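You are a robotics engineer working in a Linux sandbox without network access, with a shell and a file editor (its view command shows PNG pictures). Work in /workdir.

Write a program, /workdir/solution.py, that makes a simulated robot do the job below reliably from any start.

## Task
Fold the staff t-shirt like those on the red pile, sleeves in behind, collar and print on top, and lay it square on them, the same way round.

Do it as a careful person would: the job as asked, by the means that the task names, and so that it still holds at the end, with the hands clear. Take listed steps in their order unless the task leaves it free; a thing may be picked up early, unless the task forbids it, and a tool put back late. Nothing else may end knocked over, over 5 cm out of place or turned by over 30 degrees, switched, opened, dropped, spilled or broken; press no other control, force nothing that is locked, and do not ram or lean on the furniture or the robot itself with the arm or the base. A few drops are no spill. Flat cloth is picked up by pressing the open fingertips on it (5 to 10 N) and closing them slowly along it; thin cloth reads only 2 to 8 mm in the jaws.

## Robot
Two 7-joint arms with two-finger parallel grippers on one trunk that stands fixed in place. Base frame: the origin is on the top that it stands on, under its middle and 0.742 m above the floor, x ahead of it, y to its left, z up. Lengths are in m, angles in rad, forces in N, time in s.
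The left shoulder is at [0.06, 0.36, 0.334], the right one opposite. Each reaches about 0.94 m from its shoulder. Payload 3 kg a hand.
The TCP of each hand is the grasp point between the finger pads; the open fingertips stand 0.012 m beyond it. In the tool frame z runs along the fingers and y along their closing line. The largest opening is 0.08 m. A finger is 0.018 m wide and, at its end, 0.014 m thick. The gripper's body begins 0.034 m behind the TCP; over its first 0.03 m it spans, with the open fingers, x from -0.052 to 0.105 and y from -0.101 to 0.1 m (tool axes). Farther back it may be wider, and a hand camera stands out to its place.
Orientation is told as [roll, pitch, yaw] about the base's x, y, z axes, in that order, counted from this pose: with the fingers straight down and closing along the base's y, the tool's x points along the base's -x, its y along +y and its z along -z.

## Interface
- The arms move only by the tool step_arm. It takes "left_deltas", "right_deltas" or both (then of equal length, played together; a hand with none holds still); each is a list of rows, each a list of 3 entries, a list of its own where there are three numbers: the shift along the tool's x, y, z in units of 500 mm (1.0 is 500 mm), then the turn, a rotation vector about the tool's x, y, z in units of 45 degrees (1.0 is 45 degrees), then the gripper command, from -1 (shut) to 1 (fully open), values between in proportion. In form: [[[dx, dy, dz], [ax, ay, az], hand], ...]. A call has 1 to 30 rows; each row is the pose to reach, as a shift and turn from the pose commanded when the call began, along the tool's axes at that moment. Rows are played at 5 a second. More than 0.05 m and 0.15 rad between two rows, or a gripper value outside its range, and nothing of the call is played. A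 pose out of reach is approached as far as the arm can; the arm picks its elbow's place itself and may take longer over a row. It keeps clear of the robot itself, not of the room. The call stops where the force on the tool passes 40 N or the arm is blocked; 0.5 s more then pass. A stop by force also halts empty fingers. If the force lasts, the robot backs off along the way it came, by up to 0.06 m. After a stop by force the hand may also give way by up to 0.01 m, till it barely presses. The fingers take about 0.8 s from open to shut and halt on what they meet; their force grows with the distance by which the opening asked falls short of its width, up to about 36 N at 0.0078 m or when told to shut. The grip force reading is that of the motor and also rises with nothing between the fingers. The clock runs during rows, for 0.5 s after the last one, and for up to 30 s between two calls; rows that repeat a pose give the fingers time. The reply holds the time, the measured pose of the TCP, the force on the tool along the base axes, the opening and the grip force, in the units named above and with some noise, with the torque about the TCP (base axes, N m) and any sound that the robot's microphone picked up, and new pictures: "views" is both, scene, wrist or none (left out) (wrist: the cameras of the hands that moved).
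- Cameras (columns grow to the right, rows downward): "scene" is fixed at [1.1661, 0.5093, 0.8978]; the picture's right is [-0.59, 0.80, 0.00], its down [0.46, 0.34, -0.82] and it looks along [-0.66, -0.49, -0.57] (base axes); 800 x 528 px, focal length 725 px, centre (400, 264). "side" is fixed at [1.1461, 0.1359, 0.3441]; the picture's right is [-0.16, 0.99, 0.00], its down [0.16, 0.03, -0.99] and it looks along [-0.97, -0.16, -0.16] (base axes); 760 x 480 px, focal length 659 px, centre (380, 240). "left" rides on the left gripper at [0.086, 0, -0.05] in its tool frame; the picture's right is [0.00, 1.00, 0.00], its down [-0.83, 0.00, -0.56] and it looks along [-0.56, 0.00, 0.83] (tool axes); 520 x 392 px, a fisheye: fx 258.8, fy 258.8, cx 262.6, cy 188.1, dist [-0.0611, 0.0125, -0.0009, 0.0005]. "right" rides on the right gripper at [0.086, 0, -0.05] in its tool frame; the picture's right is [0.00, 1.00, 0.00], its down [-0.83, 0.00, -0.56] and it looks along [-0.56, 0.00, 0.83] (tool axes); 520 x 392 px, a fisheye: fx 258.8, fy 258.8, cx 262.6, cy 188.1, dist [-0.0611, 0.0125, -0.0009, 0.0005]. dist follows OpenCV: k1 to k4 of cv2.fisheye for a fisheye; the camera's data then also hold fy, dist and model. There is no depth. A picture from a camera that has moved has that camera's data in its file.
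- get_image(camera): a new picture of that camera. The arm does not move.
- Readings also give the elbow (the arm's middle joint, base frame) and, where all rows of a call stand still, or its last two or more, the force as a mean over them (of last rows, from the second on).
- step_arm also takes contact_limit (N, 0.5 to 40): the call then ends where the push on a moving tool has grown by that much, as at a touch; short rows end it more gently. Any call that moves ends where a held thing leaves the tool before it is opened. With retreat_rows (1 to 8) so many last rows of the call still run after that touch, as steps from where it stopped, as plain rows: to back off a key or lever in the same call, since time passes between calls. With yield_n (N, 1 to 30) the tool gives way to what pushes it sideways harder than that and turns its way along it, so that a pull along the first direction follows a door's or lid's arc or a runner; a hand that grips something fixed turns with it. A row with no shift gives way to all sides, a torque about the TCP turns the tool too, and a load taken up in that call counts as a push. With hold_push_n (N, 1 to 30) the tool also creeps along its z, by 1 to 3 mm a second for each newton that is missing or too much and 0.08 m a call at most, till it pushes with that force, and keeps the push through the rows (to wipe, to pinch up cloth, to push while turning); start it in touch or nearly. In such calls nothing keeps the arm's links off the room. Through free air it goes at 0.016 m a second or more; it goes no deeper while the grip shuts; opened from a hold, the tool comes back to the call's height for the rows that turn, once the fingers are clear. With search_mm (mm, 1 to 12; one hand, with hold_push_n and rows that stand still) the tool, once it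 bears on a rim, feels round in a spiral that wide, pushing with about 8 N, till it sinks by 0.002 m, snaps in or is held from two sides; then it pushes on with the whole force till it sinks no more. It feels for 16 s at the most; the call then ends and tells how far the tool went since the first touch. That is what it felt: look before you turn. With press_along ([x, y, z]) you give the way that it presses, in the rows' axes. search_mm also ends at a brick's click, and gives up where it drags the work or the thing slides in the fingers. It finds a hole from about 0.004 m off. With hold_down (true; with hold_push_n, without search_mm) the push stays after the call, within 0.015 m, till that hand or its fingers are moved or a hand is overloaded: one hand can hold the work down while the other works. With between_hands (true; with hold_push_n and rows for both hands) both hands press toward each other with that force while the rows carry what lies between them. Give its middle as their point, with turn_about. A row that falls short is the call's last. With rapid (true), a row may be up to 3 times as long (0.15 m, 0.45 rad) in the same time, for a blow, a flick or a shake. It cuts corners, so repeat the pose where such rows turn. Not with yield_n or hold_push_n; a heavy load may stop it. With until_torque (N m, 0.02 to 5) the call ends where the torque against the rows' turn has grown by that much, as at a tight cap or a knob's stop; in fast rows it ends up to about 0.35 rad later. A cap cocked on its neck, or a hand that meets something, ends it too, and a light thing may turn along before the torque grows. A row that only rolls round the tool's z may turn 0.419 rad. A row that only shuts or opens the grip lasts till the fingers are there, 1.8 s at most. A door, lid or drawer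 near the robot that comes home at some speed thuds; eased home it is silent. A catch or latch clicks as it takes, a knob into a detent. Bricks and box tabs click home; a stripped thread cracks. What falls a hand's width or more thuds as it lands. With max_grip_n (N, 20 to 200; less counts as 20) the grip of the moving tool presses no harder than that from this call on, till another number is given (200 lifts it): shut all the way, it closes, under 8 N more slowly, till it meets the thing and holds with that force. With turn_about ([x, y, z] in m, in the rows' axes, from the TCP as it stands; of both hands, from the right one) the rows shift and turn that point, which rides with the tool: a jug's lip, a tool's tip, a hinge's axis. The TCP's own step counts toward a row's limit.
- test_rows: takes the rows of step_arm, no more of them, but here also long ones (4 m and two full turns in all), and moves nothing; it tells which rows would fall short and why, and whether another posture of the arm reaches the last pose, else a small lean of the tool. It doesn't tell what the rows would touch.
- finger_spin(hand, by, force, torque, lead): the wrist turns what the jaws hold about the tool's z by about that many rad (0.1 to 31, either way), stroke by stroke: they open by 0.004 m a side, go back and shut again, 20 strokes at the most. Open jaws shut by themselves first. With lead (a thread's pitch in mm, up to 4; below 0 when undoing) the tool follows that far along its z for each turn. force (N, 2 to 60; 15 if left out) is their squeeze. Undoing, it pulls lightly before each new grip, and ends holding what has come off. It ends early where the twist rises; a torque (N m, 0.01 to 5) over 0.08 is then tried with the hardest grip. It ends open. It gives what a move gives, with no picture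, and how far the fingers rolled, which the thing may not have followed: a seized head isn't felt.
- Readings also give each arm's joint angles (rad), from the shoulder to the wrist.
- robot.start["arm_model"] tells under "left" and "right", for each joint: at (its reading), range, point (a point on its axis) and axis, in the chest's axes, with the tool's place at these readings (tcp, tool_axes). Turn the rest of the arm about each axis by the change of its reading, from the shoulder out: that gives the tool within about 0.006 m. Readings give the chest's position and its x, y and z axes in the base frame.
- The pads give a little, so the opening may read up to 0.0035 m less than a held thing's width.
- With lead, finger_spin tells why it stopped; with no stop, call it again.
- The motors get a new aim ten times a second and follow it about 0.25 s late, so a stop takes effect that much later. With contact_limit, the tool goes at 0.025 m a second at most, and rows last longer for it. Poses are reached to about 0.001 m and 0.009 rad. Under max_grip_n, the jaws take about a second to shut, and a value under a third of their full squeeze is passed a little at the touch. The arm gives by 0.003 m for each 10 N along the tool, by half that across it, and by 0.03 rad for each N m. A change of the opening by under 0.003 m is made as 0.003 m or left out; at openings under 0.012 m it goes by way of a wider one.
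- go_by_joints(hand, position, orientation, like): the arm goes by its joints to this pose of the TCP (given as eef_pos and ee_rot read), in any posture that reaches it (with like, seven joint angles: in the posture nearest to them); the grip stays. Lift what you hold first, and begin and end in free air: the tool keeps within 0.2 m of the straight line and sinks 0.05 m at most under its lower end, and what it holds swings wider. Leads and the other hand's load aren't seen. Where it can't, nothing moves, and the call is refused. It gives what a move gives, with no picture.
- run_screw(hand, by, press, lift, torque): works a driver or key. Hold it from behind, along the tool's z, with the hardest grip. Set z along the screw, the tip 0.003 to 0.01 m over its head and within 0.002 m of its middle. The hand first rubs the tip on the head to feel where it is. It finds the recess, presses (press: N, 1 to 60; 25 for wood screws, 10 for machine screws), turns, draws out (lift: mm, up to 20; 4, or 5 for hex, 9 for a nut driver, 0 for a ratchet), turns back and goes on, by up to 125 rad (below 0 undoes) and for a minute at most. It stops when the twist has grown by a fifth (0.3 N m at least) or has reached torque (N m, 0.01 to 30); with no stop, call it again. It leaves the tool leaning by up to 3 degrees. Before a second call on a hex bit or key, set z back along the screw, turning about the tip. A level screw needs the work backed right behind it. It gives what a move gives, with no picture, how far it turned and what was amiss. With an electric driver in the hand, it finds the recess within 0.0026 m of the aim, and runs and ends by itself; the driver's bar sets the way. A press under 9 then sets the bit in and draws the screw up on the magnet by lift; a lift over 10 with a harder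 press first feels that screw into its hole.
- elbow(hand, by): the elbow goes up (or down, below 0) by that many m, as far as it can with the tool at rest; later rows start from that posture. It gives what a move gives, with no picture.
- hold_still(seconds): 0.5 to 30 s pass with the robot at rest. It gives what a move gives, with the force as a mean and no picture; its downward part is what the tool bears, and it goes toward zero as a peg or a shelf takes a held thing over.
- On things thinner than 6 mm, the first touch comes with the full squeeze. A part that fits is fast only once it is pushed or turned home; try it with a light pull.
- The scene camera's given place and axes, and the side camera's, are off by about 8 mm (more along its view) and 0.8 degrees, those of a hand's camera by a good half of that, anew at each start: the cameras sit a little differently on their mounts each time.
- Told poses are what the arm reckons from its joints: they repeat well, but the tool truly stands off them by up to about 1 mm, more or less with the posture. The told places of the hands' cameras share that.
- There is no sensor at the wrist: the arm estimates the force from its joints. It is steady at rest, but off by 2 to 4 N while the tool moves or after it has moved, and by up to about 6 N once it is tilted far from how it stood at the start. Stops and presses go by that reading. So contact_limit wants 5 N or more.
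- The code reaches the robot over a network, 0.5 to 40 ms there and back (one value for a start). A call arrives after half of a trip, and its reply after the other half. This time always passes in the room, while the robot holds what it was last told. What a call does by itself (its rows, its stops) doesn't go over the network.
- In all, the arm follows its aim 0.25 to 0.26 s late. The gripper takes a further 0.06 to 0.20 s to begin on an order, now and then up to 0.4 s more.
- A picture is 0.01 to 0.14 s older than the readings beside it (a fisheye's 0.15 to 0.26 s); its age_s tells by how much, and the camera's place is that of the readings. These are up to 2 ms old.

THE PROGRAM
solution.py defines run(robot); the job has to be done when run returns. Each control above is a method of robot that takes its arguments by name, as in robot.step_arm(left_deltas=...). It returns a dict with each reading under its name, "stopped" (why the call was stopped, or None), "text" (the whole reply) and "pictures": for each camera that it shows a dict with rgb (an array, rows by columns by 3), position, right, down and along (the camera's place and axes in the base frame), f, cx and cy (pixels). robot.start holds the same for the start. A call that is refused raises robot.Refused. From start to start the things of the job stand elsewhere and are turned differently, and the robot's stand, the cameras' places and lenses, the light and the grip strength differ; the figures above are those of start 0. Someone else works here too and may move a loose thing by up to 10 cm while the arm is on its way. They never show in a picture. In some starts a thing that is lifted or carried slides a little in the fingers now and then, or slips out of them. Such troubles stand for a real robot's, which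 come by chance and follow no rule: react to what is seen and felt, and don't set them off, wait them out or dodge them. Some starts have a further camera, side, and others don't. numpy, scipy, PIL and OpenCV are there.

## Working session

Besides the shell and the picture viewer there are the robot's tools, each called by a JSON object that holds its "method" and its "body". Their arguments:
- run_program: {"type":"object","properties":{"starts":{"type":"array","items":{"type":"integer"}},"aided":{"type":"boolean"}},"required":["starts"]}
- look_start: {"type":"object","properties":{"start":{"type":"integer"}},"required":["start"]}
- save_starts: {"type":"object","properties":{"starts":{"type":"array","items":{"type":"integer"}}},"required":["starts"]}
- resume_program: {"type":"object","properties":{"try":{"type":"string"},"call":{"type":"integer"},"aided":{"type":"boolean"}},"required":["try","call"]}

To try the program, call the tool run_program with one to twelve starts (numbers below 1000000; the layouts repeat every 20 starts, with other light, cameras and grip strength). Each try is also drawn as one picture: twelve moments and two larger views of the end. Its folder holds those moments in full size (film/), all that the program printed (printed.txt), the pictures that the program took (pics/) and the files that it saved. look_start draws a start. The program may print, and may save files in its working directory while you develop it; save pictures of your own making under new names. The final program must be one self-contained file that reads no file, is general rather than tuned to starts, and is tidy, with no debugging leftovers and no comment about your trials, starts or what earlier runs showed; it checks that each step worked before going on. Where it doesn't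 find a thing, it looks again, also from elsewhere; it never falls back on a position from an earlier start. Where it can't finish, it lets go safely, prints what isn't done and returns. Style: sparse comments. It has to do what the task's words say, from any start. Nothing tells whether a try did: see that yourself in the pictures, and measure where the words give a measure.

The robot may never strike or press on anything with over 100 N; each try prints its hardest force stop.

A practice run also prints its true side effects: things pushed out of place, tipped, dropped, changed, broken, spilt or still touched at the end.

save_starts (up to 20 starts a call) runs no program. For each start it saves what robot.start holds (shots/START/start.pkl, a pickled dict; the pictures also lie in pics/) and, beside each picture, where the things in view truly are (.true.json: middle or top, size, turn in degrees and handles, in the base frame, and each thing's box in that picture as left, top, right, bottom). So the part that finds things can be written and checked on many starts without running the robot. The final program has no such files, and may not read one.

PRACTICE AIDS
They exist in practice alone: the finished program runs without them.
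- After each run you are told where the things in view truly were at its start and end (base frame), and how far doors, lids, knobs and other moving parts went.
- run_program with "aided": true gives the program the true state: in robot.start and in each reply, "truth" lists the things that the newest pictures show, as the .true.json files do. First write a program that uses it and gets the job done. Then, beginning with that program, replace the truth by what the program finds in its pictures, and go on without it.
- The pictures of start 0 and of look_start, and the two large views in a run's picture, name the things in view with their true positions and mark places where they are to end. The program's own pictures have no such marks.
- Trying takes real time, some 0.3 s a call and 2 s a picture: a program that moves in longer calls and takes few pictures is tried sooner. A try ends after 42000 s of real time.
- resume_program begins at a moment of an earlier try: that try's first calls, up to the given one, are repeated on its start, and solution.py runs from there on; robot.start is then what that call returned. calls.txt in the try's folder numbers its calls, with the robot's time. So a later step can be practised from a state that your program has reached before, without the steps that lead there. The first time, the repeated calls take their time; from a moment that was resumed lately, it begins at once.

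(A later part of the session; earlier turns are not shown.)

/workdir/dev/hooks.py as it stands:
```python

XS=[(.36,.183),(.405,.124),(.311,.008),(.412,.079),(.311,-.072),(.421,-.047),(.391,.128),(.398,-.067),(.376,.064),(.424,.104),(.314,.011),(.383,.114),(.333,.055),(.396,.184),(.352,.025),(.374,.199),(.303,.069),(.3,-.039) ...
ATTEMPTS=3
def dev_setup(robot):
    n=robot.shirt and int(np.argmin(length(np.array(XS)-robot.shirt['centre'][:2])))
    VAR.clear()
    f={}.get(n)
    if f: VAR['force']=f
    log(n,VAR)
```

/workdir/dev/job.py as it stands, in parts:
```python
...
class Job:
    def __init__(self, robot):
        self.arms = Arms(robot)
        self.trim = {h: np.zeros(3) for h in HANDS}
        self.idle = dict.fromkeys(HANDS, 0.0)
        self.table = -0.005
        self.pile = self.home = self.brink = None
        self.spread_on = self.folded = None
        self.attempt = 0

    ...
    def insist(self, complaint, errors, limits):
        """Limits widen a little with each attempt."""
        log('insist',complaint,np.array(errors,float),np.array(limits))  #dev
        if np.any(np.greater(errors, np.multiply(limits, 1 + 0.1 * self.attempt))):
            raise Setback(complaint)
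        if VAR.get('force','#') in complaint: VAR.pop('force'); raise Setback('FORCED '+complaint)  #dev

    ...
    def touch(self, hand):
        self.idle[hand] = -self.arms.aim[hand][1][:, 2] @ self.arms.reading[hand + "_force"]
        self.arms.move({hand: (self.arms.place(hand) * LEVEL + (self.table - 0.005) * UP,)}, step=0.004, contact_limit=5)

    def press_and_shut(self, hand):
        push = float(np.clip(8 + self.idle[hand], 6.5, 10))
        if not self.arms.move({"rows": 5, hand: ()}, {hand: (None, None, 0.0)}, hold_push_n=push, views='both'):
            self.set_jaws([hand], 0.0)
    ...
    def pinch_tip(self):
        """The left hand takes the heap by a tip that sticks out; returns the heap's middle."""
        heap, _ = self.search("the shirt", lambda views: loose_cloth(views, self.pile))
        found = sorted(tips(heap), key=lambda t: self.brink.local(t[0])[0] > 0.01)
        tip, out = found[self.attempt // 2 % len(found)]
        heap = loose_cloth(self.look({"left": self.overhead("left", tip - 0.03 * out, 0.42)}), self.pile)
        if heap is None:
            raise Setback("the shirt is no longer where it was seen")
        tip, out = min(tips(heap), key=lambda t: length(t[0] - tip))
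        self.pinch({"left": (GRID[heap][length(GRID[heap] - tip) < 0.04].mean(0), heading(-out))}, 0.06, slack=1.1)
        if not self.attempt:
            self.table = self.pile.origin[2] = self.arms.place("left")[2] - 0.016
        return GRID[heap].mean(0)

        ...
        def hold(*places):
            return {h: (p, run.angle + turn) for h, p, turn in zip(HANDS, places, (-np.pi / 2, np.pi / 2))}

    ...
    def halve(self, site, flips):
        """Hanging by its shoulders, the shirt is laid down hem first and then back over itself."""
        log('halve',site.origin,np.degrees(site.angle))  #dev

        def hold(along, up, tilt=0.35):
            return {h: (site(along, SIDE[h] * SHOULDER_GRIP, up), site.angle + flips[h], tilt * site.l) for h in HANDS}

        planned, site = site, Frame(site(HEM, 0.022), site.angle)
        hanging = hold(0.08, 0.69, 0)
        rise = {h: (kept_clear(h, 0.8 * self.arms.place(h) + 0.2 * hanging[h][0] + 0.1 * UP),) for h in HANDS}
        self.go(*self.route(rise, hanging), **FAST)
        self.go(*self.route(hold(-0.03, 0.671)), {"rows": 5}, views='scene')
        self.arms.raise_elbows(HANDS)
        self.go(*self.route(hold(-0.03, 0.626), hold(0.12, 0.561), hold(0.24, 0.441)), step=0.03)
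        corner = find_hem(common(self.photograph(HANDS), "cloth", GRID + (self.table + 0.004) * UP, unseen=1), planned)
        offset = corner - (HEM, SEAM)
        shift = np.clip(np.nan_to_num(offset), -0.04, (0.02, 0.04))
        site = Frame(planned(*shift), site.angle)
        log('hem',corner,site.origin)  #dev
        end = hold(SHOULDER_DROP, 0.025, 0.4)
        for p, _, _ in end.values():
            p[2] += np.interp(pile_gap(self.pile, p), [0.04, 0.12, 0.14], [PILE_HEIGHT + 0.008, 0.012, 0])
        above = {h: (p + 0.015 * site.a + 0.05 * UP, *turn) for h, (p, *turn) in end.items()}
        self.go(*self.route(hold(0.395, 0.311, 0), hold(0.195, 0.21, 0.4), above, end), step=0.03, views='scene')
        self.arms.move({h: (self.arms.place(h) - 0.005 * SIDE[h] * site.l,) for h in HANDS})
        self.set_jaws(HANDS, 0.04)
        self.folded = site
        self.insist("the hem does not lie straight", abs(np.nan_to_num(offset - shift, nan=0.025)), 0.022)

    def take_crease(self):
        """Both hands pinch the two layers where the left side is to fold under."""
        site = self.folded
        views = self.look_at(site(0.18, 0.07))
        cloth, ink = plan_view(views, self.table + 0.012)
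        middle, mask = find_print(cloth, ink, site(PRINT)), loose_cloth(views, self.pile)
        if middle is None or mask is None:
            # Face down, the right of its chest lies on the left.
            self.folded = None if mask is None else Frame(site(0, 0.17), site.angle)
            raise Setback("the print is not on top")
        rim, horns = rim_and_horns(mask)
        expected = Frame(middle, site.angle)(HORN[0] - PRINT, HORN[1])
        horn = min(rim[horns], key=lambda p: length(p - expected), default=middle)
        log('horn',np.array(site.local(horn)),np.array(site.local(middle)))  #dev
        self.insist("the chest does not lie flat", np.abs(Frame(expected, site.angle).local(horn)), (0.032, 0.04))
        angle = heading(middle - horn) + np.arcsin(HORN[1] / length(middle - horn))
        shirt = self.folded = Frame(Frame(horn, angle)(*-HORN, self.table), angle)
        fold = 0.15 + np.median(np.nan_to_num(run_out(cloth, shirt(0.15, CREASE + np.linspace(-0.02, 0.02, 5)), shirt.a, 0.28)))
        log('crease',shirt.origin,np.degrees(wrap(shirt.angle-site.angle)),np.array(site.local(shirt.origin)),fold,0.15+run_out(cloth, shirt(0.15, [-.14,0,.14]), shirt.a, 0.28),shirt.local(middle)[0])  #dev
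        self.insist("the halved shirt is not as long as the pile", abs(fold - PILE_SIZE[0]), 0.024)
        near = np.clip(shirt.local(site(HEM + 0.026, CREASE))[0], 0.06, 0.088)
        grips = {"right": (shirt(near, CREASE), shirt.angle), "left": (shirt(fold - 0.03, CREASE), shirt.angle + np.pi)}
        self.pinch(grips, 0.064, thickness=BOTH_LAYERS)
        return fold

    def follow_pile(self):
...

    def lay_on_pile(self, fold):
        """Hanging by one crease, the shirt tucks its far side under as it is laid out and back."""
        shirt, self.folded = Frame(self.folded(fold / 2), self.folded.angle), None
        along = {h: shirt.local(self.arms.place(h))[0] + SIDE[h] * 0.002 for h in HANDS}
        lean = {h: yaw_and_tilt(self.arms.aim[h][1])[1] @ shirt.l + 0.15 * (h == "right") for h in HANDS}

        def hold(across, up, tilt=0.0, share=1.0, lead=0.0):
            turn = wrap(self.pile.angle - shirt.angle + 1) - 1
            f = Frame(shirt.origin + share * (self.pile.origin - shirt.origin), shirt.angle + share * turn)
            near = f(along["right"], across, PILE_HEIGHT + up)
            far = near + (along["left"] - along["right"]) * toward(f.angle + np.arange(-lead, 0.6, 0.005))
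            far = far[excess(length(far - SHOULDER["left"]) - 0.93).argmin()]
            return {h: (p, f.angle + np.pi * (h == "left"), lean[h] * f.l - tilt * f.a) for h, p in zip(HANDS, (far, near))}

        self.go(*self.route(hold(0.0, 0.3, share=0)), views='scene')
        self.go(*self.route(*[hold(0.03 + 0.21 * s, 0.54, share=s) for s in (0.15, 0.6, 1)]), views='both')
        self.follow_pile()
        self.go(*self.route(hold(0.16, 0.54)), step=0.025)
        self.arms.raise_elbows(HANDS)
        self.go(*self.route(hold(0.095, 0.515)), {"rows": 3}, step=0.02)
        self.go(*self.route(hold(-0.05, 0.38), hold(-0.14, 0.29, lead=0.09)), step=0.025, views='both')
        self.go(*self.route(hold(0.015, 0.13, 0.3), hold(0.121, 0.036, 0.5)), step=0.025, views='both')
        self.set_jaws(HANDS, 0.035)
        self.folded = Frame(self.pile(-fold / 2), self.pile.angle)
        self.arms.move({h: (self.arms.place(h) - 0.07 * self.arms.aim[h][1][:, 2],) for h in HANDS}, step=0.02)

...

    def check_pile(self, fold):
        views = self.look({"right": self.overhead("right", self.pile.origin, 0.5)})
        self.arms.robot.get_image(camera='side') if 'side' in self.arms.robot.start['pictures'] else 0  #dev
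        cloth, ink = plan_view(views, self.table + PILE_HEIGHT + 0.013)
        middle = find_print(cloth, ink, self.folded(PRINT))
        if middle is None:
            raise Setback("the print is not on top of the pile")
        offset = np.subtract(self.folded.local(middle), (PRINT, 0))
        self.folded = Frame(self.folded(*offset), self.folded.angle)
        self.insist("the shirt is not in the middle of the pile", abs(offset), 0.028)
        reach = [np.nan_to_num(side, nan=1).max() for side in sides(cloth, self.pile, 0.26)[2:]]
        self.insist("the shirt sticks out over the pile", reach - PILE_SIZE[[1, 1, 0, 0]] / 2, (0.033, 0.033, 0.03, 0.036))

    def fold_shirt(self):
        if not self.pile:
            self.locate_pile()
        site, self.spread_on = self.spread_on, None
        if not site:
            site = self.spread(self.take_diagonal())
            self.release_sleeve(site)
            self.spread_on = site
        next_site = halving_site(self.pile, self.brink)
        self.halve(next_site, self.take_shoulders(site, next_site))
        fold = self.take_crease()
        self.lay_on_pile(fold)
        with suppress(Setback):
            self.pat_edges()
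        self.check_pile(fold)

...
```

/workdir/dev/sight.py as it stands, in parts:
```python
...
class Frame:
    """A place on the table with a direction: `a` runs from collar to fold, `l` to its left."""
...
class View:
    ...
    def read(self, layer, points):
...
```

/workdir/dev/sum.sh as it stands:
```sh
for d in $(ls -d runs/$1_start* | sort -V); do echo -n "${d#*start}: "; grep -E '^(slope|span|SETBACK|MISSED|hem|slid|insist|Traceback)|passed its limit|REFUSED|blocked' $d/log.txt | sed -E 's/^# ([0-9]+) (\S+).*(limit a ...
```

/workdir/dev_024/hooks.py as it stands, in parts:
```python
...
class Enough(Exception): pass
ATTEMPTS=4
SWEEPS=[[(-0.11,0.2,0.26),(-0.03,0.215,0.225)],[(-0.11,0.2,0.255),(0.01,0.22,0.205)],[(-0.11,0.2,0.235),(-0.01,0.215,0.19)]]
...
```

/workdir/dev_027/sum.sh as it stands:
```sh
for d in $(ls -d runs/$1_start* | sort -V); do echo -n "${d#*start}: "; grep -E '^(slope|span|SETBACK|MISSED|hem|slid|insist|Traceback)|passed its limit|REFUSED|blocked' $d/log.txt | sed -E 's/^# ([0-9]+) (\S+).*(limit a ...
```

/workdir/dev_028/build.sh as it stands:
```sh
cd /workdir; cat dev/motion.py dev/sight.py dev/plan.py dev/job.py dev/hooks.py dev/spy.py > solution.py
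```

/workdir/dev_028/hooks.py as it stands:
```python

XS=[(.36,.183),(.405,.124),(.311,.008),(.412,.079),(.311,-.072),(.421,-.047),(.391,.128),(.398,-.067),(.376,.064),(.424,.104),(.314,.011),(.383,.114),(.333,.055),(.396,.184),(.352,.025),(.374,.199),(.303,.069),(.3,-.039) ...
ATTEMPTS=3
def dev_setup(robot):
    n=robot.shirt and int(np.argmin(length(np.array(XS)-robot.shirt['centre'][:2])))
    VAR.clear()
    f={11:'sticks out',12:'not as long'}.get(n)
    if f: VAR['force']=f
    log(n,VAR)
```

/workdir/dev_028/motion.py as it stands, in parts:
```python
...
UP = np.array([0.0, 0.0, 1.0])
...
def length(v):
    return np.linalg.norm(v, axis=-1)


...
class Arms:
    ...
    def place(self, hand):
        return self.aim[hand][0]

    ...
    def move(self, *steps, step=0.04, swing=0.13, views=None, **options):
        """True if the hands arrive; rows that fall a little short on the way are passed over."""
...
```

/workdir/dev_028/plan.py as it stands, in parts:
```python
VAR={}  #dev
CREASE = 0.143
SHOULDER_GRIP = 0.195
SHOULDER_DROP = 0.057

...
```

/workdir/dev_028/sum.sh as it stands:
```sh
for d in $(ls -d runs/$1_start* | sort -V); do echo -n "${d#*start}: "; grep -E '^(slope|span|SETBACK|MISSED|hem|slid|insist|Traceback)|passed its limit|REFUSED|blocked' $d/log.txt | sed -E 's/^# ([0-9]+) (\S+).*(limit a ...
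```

View /workdir/v/a.jpg

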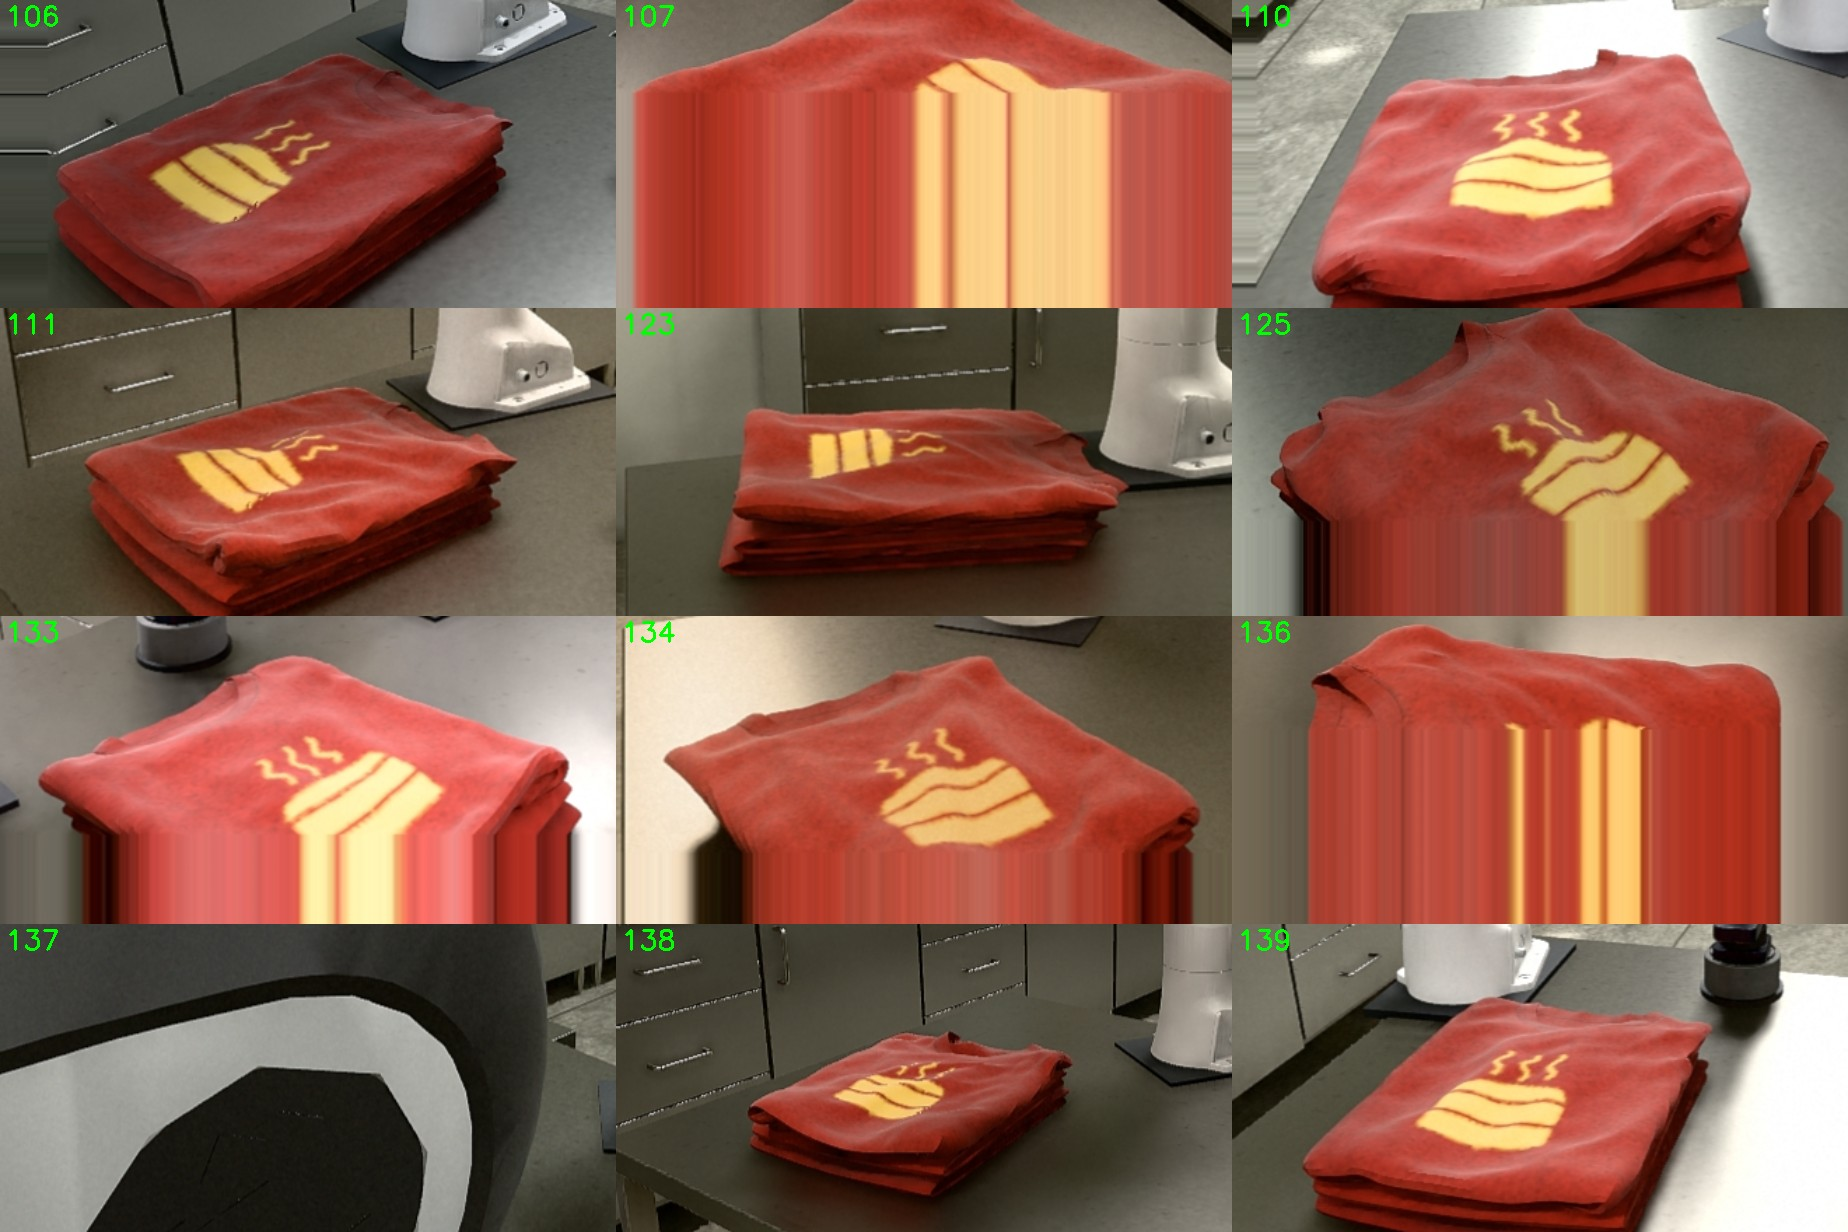

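```bash
cd /workdir && cp -r dev dev_029 && python3 - <<'E'
p='dev/job.py'; s=open(p).read()
def rep(a,b):
    global s
    assert s.count(a)==1,(a,s.count(a)); s=s.replace(a,b)
rep('-0.04, (0.02, 0.04))','-0.04, 0.04)')
rep('Frame(self.folded(fold / 2), self.folded.angle), None','Frame(self.folded(middle), self.folded.angle), None')
rep('Frame(self.pile(-fold / 2), self.pile.angle)','Frame(self.pile(-middle), self.pile.angle)')
rep('def lay_on_pile(self, fold):','def lay_on_pile(self, middle):')
rep('def check_pile(self, fold):','def check_pile(self):')
rep('self.check_pile(fold)','self.check_pile()')
rep('''        fold = self.take_crease()
        self.lay_on_pile(fold)''','''        self.lay_on_pile(self.take_crease())''')
rep('''        return fold
''','''        return fold / 2 - 0.006
''')
rep('''where the left side is to fold under."""''','''where the left side is to fold under; returns how far the middle is from the neck."""''')
rep('hold(0.095, 0.515)','hold(0.105, 0.51, lead=0.05)')
rep('hold(-0.05, 0.38), hold(-0.14, 0.29, lead=0.09)','hold(-0.042, 0.373, lead=0.07), hold(-0.134, 0.279, lead=0.1)')
rep('hold(0.015, 0.13, 0.3), hold(0.121, 0.036, 0.5)','hold(0.014, 0.126, 0.3), hold(0.115, 0.036, 0.5)')
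rep('''step=0.004, contact_limit=5)

    def press_and''','''step=0.004, contact_limit=5)
        if length(self.arms.reading[hand + "_force"]) > 18:
            self.arms.move({hand: (self.arms.place(hand) + 0.0015 * UP,)})

    def press_and''')
rep('''        if not self.attempt:
            self.table = self.pile.origin[2] = self.arms.place("left")[2] - 0.016
''','''        self.heights.append(self.arms.place("left")[2] - 0.016)
        self.table = self.pile.origin[2] = min(self.heights)
''')
rep('self.table = -0.005\n','self.table, self.heights = -0.005, []\n')
rep('1 + 0.1 * self.attempt','1 + 0.06 * self.attempt')
rep('(0.033, 0.033, 0.03, 0.036)','(0.029, 0.027, 0.027, 0.032)')
open(p,'w').write(s)
p='dev/plan.py'; s=open(p).read()
rep('CREASE = 0.143','CREASE = 0.138')
rep('SHOULDER_DROP = 0.057','SHOULDER_DROP = 0.06')
open(p,'w').write(s)
p='dev/hooks.py'; s=open(p).read()
rep('f={}.get(n)',"f='not as long' if n in (0,9,2,12) else 'sticks out'")
rep('ATTEMPTS=3','ATTEMPTS=4')
open(p,'w').write(s)
E
sh dev/build.sh && (python3 dev/fake.py 5 1) 2>&1 | cut -c1-220; grep -E "Trace|Error" /tmp/fk/log.txt | cut -c1-150; ls runs/029_start123/pics | head -20
```

```text
Attempt 1: FORCED the shirt sticks out over the pile.
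5 384 183 19.1
Attempt 1: FORCED the shirt sticks out over the pile.
1 363 172 18.2
000_left.json
000_left.png
000_right.json
000_right.png
000_scene.json
000_scene.png
000_side.json
000_side.png
001_left.json
001_left.png
001_right.json
001_right.png
001_scene.json
001_scene.png
002_left.json
002_left.png
002_right.json
002_right.png
002_scene.json
002_scene.png
```

{"method": "run_program", "body": {"starts": [140,141,142,144,145,147,148,149,152,155,157,158], "aided": true}}

```text
start 140: the program ran to its end; ended at 330 s after 123 calls; force stops 0; side effects: none; picture: runs/030_start140/film.png
truly, at the start (base frame, m): staff t-shirt middle [0.36, 0.183, 0.042], its own corners (two of the hem, then the upper outer ends) [[0.391, 0.094, 0.003], [0.339, 0.189, 0.0], [0.502, 0.135, 0.01], [0.319, 0.101, -0.001]], the middle of its top edge [0.365, 0.297, 0.003], 12% lying open; folded staff t-shirt middle [0.401, -0.142, 0.027], turned 107.0 degrees; folded staff t-shirt middle [0.405, -0.135, 0.008], turned 104.0 degrees
truly, at the end (base frame, m): staff t-shirt middle [0.52, 0.125, 0.024], its own corners (two of the hem, then the upper outer ends) [[0.559, -0.224, 0.045], [0.37, 0.013, 0.002], [0.382, 0.508, 0.007], [0.571, -0.112, 0.078]], the middle of its top edge [0.419, 0.18, 0.0], 30% lying open
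Attempt 1: FORCED the halved shirt is not as long as the pile.
Attempt 2: the shirt did not spread out.
Attempt 3: the shirt did not spread out.
Attempt 4: the shirt did not spread out.
Not done: the shirt does not lie neatly folded on the pile.

start 141: the program ran to its end; ended at 500 s after 222 calls; force stops 0; side effects: staff pile was pushed out of place; picture: runs/030_start141/film.png
truly, at the start (base frame, m): staff t-shirt middle [0.412, -0.076, 0.034], its own corners (two of the hem, then the upper outer ends) [[0.4, 0.018, -0.005], [0.432, -0.086, -0.008], [0.283, 0.0, 0.002], [0.469, -0.004, -0.009]], the middle of its top edge [0.384, -0.187, -0.005], 12% lying open; folded staff t-shirt middle [0.356, -0.392, 0.019], turned 82.0 degrees; folded staff t-shirt middle [0.362, -0.387, 0.0], turned 79.0 degrees
truly, at the end (base frame, m): staff t-shirt middle [0.381, -0.344, 0.04], its own corners (two of the hem, then the upper outer ends) [[0.267, -0.35, 0.036], [0.268, -0.319, 0.037], [0.314, -0.407, 0.043], [0.333, -0.324, 0.032]], the middle of its top edge [0.197, -0.356, 0.032], 29% lying open; folded staff t-shirt middle [0.357, -0.341, 0.019], turned 92.0 degrees; folded staff t-shirt middle [0.362, -0.335, 0.0], turned 90.0 degrees
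Attempt 1: FORCED the shirt sticks out over the pile.
Not done: the pile is not back in its place.

start 142: the program ran to its end; ended at 304 s after 119 calls; force stops 0; side effects: none; picture: runs/030_start142/film.png
truly, at the start (base frame, m): staff t-shirt middle [0.311, 0.008, 0.035], its own corners (two of the hem, then the upper outer ends) [[0.233, 0.062, -0.004], [0.331, 0.015, -0.007], [0.168, -0.036, 0.003], [0.297, 0.098, -0.007]], the middle of its top edge [0.374, -0.088, -0.004], 12% lying open; folded staff t-shirt middle [0.545, -0.277, 0.021], turned 153.0 degrees; folded staff t-shirt middle [0.542, -0.27, 0.001], turned 150.0 degrees
truly, at the end (base frame, m): staff t-shirt middle [0.358, -0.05, 0.03], its own corners (two of the hem, then the upper outer ends) [[0.366, 0.045, -0.007], [0.306, 0.108, -0.007], [0.307, -0.103, -0.007], [0.343, -0.039, -0.008]], the middle of its top edge [0.401, -0.128, -0.007], 14% lying open
Attempt 1: FORCED the halved shirt is not as long as the pile.
Attempt 2: the hanging corner was missed.
Attempt 3: the shirt did not spread out.
Attempt 4: the hanging corner was missed.
Not done: the shirt does not lie neatly folded on the pile.

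start 144: the program ran to its end; ended at 484 s after 191 calls; force stops 0; side effects: none; picture: runs/030_start144/film.png
truly, at the start (base frame, m): staff t-shirt middle [0.311, -0.072, 0.039], its own corners (two of the hem, then the upper outer ends) [[0.378, -0.138, 0.0], [0.29, -0.076, -0.003], [0.459, -0.052, 0.007], [0.31, -0.163, -0.003]], the middle of its top edge [0.265, 0.033, 0.0], 12% lying open; folded staff t-shirt middle [0.505, -0.331, 0.025], turned 145.0 degrees; folded staff t-shirt middle [0.503, -0.323, 0.005], turned 142.0 degrees
truly, at the end (base frame, m): staff t-shirt middle [0.441, -0.085, 0.02], its own corners (two of the hem, then the upper outer ends) [[0.409, -0.295, 0.036], [0.681, -0.369, 0.007], [0.288, -0.313, -0.003], [0.281, 0.128, -0.003]], the middle of its top edge [0.248, 0.048, -0.003], 47% lying open
Attempt 1: FORCED the shirt sticks out over the pile.
Attempt 2: the shirt did not spread out.
Attempt 3: the shirt did not spread out.
Attempt 4: the shirt did not spread out.
Not done: the shirt does not lie neatly folded on the pile.

start 145: the program ran to its end; ended at 488 s after 198 calls; force stops 0; side effects: none; picture: runs/030_start145/film.png
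truly, at the start (base frame, m): staff t-shirt middle [0.421, -0.047, 0.034], its own corners (two of the hem, then the upper outer ends) [[0.351, 0.016, -0.005], [0.443, -0.042, -0.008], [0.274, -0.074, 0.002], [0.418, 0.045, -0.009]], the middle of its top edge [0.472, -0.149, -0.005], 12% lying open; folded staff t-shirt middle [0.56, -0.357, 0.02], turned 132.0 degrees; folded staff t-shirt middle [0.56, -0.349, 0.0], turned 130.0 degrees
truly, at the end (base frame, m): staff t-shirt middle [0.592, -0.247, 0.014], its own corners (two of the hem, then the upper outer ends) [[0.409, -0.235, -0.008], [0.403, -0.008, -0.008], [0.308, -0.277, -0.008], [0.816, -0.463, 0.0]], the middle of its top edge [0.619, -0.473, 0.031], 47% lying open; folded staff t-shirt middle [0.576, -0.387, 0.02], turned 135.0 degrees; folded staff t-shirt middle [0.574, -0.379, 0.0], turned 131.0 degrees
Attempt 1: FORCED the shirt sticks out over the pile.
Attempt 2: the shirt did not spread out.
Attempt 3: the shirt did not spread out.
Attempt 4: the shirt did not spread out.
Not done: the shirt does not lie neatly folded on the pile.
Not done: the pile is not back in its place.

start 147: the program ran to its end; ended at 448 s after 179 calls; force stops 0; side effects: none; picture: runs/030_start147/film.png
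truly, at the start (base frame, m): staff t-shirt middle [0.398, -0.067, 0.04], its own corners (two of the hem, then the upper outer ends) [[0.471, -0.126, 0.001], [0.377, -0.073, -0.002], [0.543, -0.032, 0.008], [0.406, -0.158, -0.003]], the middle of its top edge [0.341, 0.033, 0.001], 12% lying open; folded staff t-shirt middle [0.58, -0.358, 0.026], turned 154.0 degrees
truly, at the end (base frame, m): staff t-shirt middle [0.364, 0.015, 0.043], its own corners (two of the hem, then the upper outer ends) [[0.477, 0.0, 0.02], [0.325, 0.032, 0.094], [0.348, -0.11, -0.003], [0.237, 0.018, -0.001]], the middle of its top edge [0.428, -0.023, -0.002], 13% lying open
Attempt 1: FORCED the shirt sticks out over the pile.
Attempt 2: the hanging corner was missed.
Attempt 3: the hanging corner was missed.
Attempt 4: the hanging corner was missed.
Not done: the shirt does not lie neatly folded on the pile.

start 148: the program ran to its end; ended at 466 s after 191 calls; force stops 1, the hardest at 46 N; side effects: none; picture: runs/030_start148/film.png
truly, at the start (base frame, m): staff t-shirt middle [0.376, 0.064, 0.034], its own corners (two of the hem, then the upper outer ends) [[0.398, -0.028, -0.005], [0.356, 0.072, -0.008], [0.512, 0.002, 0.002], [0.327, -0.013, -0.008]], the middle of its top edge [0.393, 0.177, -0.005], 12% lying open; folded staff t-shirt middle [0.399, -0.299, 0.02], turned 89.0 degrees; folded staff t-shirt middle [0.404, -0.293, 0.0], turned 87.0 degrees
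truly, at the end (base frame, m): staff t-shirt middle [0.443, 0.073, 0.008], its own corners (two of the hem, then the upper outer ends) [[0.391, 0.508, -0.008], [0.45, 0.096, -0.008], [0.506, -0.239, 0.058], [0.206, 0.09, -0.008]], the middle of its top edge [0.413, -0.157, 0.015], 42% lying open
Attempt 1: FORCED the shirt sticks out over the pile.
Attempt 2: the shirt did not spread out.
Attempt 3: the shirt did not spread out.
Attempt 4: the shirt did not spread out.
Not done: the shirt does not lie neatly folded on the pile.

start 149: the program ran to its end; ended at 385 s after 150 calls; force stops 0; side effects: none; picture: runs/030_start149/film.png
truly, at the start (base frame, m): staff t-shirt middle [0.424, 0.104, 0.042], its own corners (two of the hem, then the upper outer ends) [[0.421, 0.198, 0.003], [0.442, 0.092, 0.0], [0.303, 0.192, 0.01], [0.488, 0.169, 0.0]], the middle of its top edge [0.384, -0.004, 0.003], 12% lying open; folded staff t-shirt middle [0.355, -0.214, 0.028], turned 81.0 degrees; folded staff t-shirt middle [0.361, -0.209, 0.008], turned 79.0 degrees
truly, at the end (base frame, m): staff t-shirt middle [0.378, -0.22, 0.049], its own corners (two of the hem, then the upper outer ends) [[0.285, -0.179, 0.041], [0.279, -0.163, 0.044], [0.296, -0.255, 0.047], [0.338, -0.142, 0.039]], the middle of its top edge [0.185, -0.189, 0.039], 30% lying open; folded staff t-shirt middle [0.355, -0.214, 0.028], turned 81.0 degrees; folded staff t-shirt middle [0.361, -0.209, 0.008], turned 79.0 degrees
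Attempt 1: FORCED the halved shirt is not as long as the pile.

start 152: the program ran to its end; ended at 463 s after 187 calls; force stops 0; side effects: none; picture: runs/030_start152/film.png
truly, at the start (base frame, m): staff t-shirt middle [0.333, 0.055, 0.041], its own corners (two of the hem, then the upper outer ends) [[0.25, 0.102, 0.002], [0.353, 0.065, -0.001], [0.195, -0.002, 0.009], [0.31, 0.144, -0.002]], the middle of its top edge [0.405, -0.034, 0.002], 12% lying open; folded staff t-shirt middle [0.595, -0.189, 0.027], turned 155.0 degrees; folded staff t-shirt middle [0.592, -0.182, 0.007], turned 152.0 degrees
truly, at the end (base frame, m): staff t-shirt middle [0.604, -0.177, 0.049], its own corners (two of the hem, then the upper outer ends) [[0.555, -0.309, 0.038], [0.524, -0.262, 0.052], [0.63, -0.255, 0.056], [0.542, -0.215, 0.038]], the middle of its top edge [0.532, -0.338, 0.038], 28% lying open; folded staff t-shirt middle [0.596, -0.189, 0.027], turned 155.0 degrees; folded staff t-shirt middle [0.592, -0.182, 0.007], turned 152.0 degrees
Attempt 1: FORCED the halved shirt is not as long as the pile.
Attempt 2: the shirt did not spread out.
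Attempt 3: stopped in row 28 (left hand): the held thing left the tool; the commanded pose is now the measured one.

start 155: the program ran to its end; ended at 361 s after 156 calls; force stops 3, the hardest at 44 N; side effects: none; picture: runs/030_start155/film.png
truly, at the start (base frame, m): staff t-shirt middle [0.374, 0.199, 0.036], its own corners (two of the hem, then the upper outer ends) [[0.345, 0.288, -0.003], [0.395, 0.192, -0.007], [0.233, 0.248, 0.003], [0.417, 0.28, -0.007]], the middle of its top edge [0.368, 0.085, -0.003], 12% lying open; folded staff t-shirt middle [0.329, -0.141, 0.021], turned 117.0 degrees; folded staff t-shirt middle [0.331, -0.133, 0.002], turned 115.0 degrees
truly, at the end (base frame, m): staff t-shirt middle [0.5, 0.13, 0.009], its own corners (two of the hem, then the upper outer ends) [[0.552, -0.242, -0.005], [0.339, 0.024, -0.001], [0.409, 0.527, -0.004], [0.518, -0.126, 0.031]], the middle of its top edge [0.397, 0.19, -0.002], 32% lying open
Attempt 1: FORCED the shirt sticks out over the pile.
Attempt 2: the shirt did not spread out.
Attempt 3: the shirt is not in the fingers.
Attempt 4: the shirt is not in the fingers.
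Not done: the shirt does not lie neatly folded on the pile.

start 157: the program ran to its end; ended at 458 s after 183 calls; force stops 0; side effects: none; picture: runs/030_start157/film.png
truly, at the start (base frame, m): staff t-shirt middle [0.408, -0.066, 0.043], its own corners (two of the hem, then the upper outer ends) [[0.485, -0.121, 0.004], [0.388, -0.074, 0.001], [0.551, -0.023, 0.011], [0.422, -0.157, 0.0]], the middle of its top edge [0.346, 0.03, 0.004], 12% lying open; folded staff t-shirt middle [0.623, -0.375, 0.028], turned 131.0 degrees; folded staff t-shirt middle [0.623, -0.367, 0.009], turned 129.0 degrees
truly, at the end (base frame, m): staff t-shirt middle [0.654, -0.189, 0.016], its own corners (two of the hem, then the upper outer ends) [[0.528, -0.231, 0.017], [0.43, 0.097, 0.001], [0.367, -0.208, 0.0], [0.905, -0.364, -0.091]], the middle of its top edge [0.635, -0.434, 0.042], 55% lying open
Attempt 1: FORCED the shirt sticks out over the pile.
Attempt 2: the shirt did not spread out.
Attempt 3: the shirt did not spread out.
Attempt 4: the shirt did not spread out.
Not done: the shirt does not lie neatly folded on the pile.

start 158: the program ran to its end; ended at 440 s after 175 calls; force stops 0; side effects: none; picture: runs/030_start158/film.png
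truly, at the start (base frame, m): staff t-shirt middle [0.444, 0.007, 0.04], its own corners (two of the hem, then the upper outer ends) [[0.387, 0.083, 0.001], [0.466, 0.008, -0.002], [0.294, 0.009, 0.008], [0.459, 0.097, -0.003]], the middle of its top edge [0.474, -0.103, 0.001], 12% lying open; folded staff t-shirt middle [0.515, -0.31, 0.026], turned 128.0 degrees; folded staff t-shirt middle [0.516, -0.301, 0.006], turned 126.0 degrees
truly, at the end (base frame, m): staff t-shirt middle [0.606, -0.18, 0.032], its own corners (two of the hem, then the upper outer ends) [[0.72, -0.519, -0.019], [0.439, -0.297, 0.042], [0.458, 0.193, 0.014], [0.652, -0.412, 0.041]], the middle of its top edge [0.492, -0.136, -0.002], 33% lying open
Attempt 1: FORCED the shirt sticks out over the pile.
Attempt 2: the shirt did not spread out.
Attempt 3: the shirt did not spread out.
Attempt 4: the shirt did not spread out.
Not done: the shirt does not lie neatly folded on the pile.
```

```bash
cd /workdir; sh dev/sum.sh 030 | cut -c1-330; python3 dev/end.py 030 | grep -v H0; python3 dev/fin.py 030 end
```

```text
140: span .7012;slope .4074;hem [.059, .208];[.0, .0];[.0085, .0106];.024;
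   SB 0 FORCED the halved shirt is not as long as the pile;span .4619;span .7361;
   SB 1 the shirt did not spread out;span .7417;
   SB 2 the shirt did not spread out;span .7523;
   SB 3 the shirt did not spread out;
141: slid [.008, .013, -3.866] [-.003, .06, 12.617];span .7011;slope .4184;hem [.078, .235];[.0, .0];[.0046, .006];.001;[.0058, .0048];[.006, .013, .0135, .0115];
   SB 0 FORCED the shirt sticks out over the pile;MISSED right;span .4268;slid [.002, .003, -.728] [-.006, .076, 16.825];span .7362;slope .323;!!138 fold_shirt/release_sleeve blocked;hem [.072, .226];[.0, .0];[.0047, .0066];.002;[.0023, .0];[.003, .016, .0085, .0095];
142: span .7007;slope .3988;hem [.048, .221];[.0, .0];[.002, .0017];.002;
   SB 0 FORCED the halved shirt is not as long as the pile;MISSED right;span .496;
   SB 1 the hanging corner was missed;span .701;
   SB 2 the shirt did not spread out;
   SB 3 the hanging corner was missed;
144: span .7118;slope .3834;hem [.057, .231];[.0, .0];[.0015, .0026];.005;[.0028, .0084];[.01, .006, .0085, .0135];
   SB 0 FORCED the shirt sticks out over the pile;span .4319;span .7418;
   SB 1 the shirt did not spread out;span .4814;span .7335;
   SB 2 the shirt did not spread out;span .7139;
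   SB 3 the shirt did not spread out;
145: slid [.007, .016, -3.828] [-.005, .062, 12.657];span .7021;slope .456;hem [.058, .213];[.0, .0];[.0081, .003];.009;[.0068, .0069];[.01, .015, .0115, .0165];
   SB 0 FORCED the shirt sticks out over the pile;MISSED right;span .4926;span .7379;
   SB 1 the shirt did not spread out;span .744;
   SB 2 the shirt did not spread out;span .7465;
   SB 3 the shirt did not spread out;slid [.076, .095, -1.404] [.076, .095, -1.404];
147: slid [.003, .004, -1.065] [.001, .024, 5.889];span .7056;slope .4033;hem [.066, .234];[.0, .0];[.0096, .0014];.009;!!53 go_by_joints REFUSED;[.0086, .0026];[.008, .005, .0075, .0105];
   SB 0 FORCED the shirt sticks out over the pile;MISSED right;span .4882;
   SB 1 the hanging corner was missed;
   SB 2 the hanging corner was missed;
   SB 3 the hanging corner was missed;slid [-.005, .001, -.949] [-.005, .001, -.949];
148: span .6922;slope .4226;hem [.071, .251];[.0, .0];[.0082, .0045];.008;[.0108, .004];[.009, .017, .0085, .0255];
   SB 0 FORCED the shirt sticks out over the pile;span .4372;span .747;
   SB 1 the shirt did not spread out;!!142 pinch/touch limit at 46 N;span .611;span .7561;
   SB 2 the shirt did not spread out;span .7202;
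   SB 3 the shirt did not spread out;
149: span .7003;slope .4195;hem [.078, .24];[.0, .0];[.0025, .0008];.002;
   SB 0 FORCED the halved shirt is not as long as the pile;span .4365;span .746;slope .3798;hem [.077, .222];[.0, .0];[.0001, .004];.007;[.0023, .0125];[.007, .015, .0135, .0225];
152: span .7072;slope .4114;hem [.062, .234];[.0, .0];[.0073, .0056];.017;
   SB 0 FORCED the halved shirt is not as long as the pile;MISSED right;span .4963;span .7107;
   SB 1 the shirt did not spread out;
   SB 2 stopped in row 28 (left hand): the held thing left the tool; t;span .6221;span .7689;slope .3125;hem [.065, .2];[.0, .0];[.0013, .0067];.009;[.0082, .0108];[.0, .013, .0045, .0065];
155: span .6999;slope .4468;hem [.051, .243];[.0, .0];[.0044, .0096];.007;[.0136, .0159];[.011, .011, .0065, .0215];
   SB 0 FORCED the shirt sticks out over the pile;MISSED right;span .4321;span .7362;
   SB 1 the shirt did not spread out;!!136 pinch/touch limit at 44 N;MISSED left;MISSED left;
   SB 2 the shirt is not in the fingers;MISSED left;MISSED left;!!152 pinch/press_and_shut limit at 40 N;!!153 press_and_shut/set_jaws limit at 40 N;
   SB 3 the shirt is not in the fingers;
157: slid [.011, .02, -4.292] [-.017, .095, 22.799];span .7022;slope .4193;hem [.076, .204];[.0, .0];[.0062, .0047];.005;[.0062, .0049];[.006, .008, .0075, .0135];
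   SB 0 FORCED the shirt sticks out over the pile;MISSED right;span .5013;span .7462;
   SB 1 the shirt did not spread out;span .7322;
   SB 2 the shirt did not spread out;span .7405;
   SB 3 the shirt did not spread out;slid [.0, .0, .0] [.0, .0, .0];
158: slid [.001, .004, -1.557] [-.0, .022, 4.73];span .693;slope .4371;hem [.062, .223];[.0, .0];[.001, .0095];.004;[.0024, .0006];[.013, .008, .0195, .0095];
   SB 0 FORCED the shirt sticks out over the pile;span .437;span .7367;
   SB 1 the shirt did not spread out;span .7399;
   SB 2 the shirt did not spread out;span .7404;
   SB 3 the shirt did not spread out;slid [.0, .0, .0] [.0, .0, .0];
141 (-15.7, 13.7,0.1) (-15.0,-13.5,0.0) ( 18.1,-11.4,2.6) ( 17.8, 12.6,1.2) N (-16.8,  1.1,0.2) C (  2.0, -0.1,1.2) top 4.6
144 (-15.1, 14.6,1.7) (-15.7,-12.8,1.5) ( 17.7,-10.2,2.0) ( 17.8, 12.3,2.1) N (-16.2,  0.4,0.1) C (  1.9,  0.1,1.1) top 4.5
145 (-15.1, 14.6,1.6) (-15.4,-14.3,0.8) ( 17.2,-11.4,1.1) ( 18.8, 11.8,1.7) N (-16.2,  0.5,0.1) C (  2.0,  0.2,1.0) top 3.7
147 (-16.0, 14.1,2.0) (-15.2,-13.6,-0.0) ( 18.4,-12.3,1.6) ( 17.5, 13.4,2.2) N (-16.1,  1.3,0.1) C (  1.8,  0.1,1.0) top 3.3
148 (-15.3,-14.2,-0.2) ( 16.9, -9.8,3.4) ( 17.8, 12.6,0.7) (-15.8, 12.6,1.7) N (-16.4,  0.8,0.3) C (  1.8,  0.0,1.2) top 5.2
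149 (-17.2,-12.3,1.7) ( 18.4,-12.4,1.8) ( 19.3, 12.1,1.1) (-15.3, 13.1,0.4) N (-17.2, -0.2,0.1) C (  2.4, -0.2,1.1) top 3.5
152 (-15.4, 12.8,0.5) (-16.1,-13.3,1.2) ( 17.1,-10.0,2.8) ( 18.3, 13.1,1.7) N (-16.2, -0.5,0.1) C (  1.4, -0.2,1.2) top 3.9
155 (-14.7, 14.7,1.0) (-17.7,-13.0,0.5) ( 16.2,-12.2,1.8) ( 17.9, 13.0,0.8) N (-16.8,  1.7,0.2) C (  0.8,  0.0,1.1) top 3.3
157 (-15.6, 14.4,0.9) (-15.5,-14.0,0.7) ( 17.5,-13.1,0.7) ( 18.2, 13.2,1.1) N (-16.5,  0.4,0.1) C (  1.8, -0.0,1.0) top 3.4
158 (-14.9, 14.6,1.1) (-14.6,-14.2,0.2) ( 19.3,-11.7,1.8) ( 18.7, 12.8,1.1) N (-16.0,  1.3,0.1) C (  2.3,  0.1,1.0) top 3.2
140 IndexError('list index out of range')
142 IndexError('list index out of range')
```

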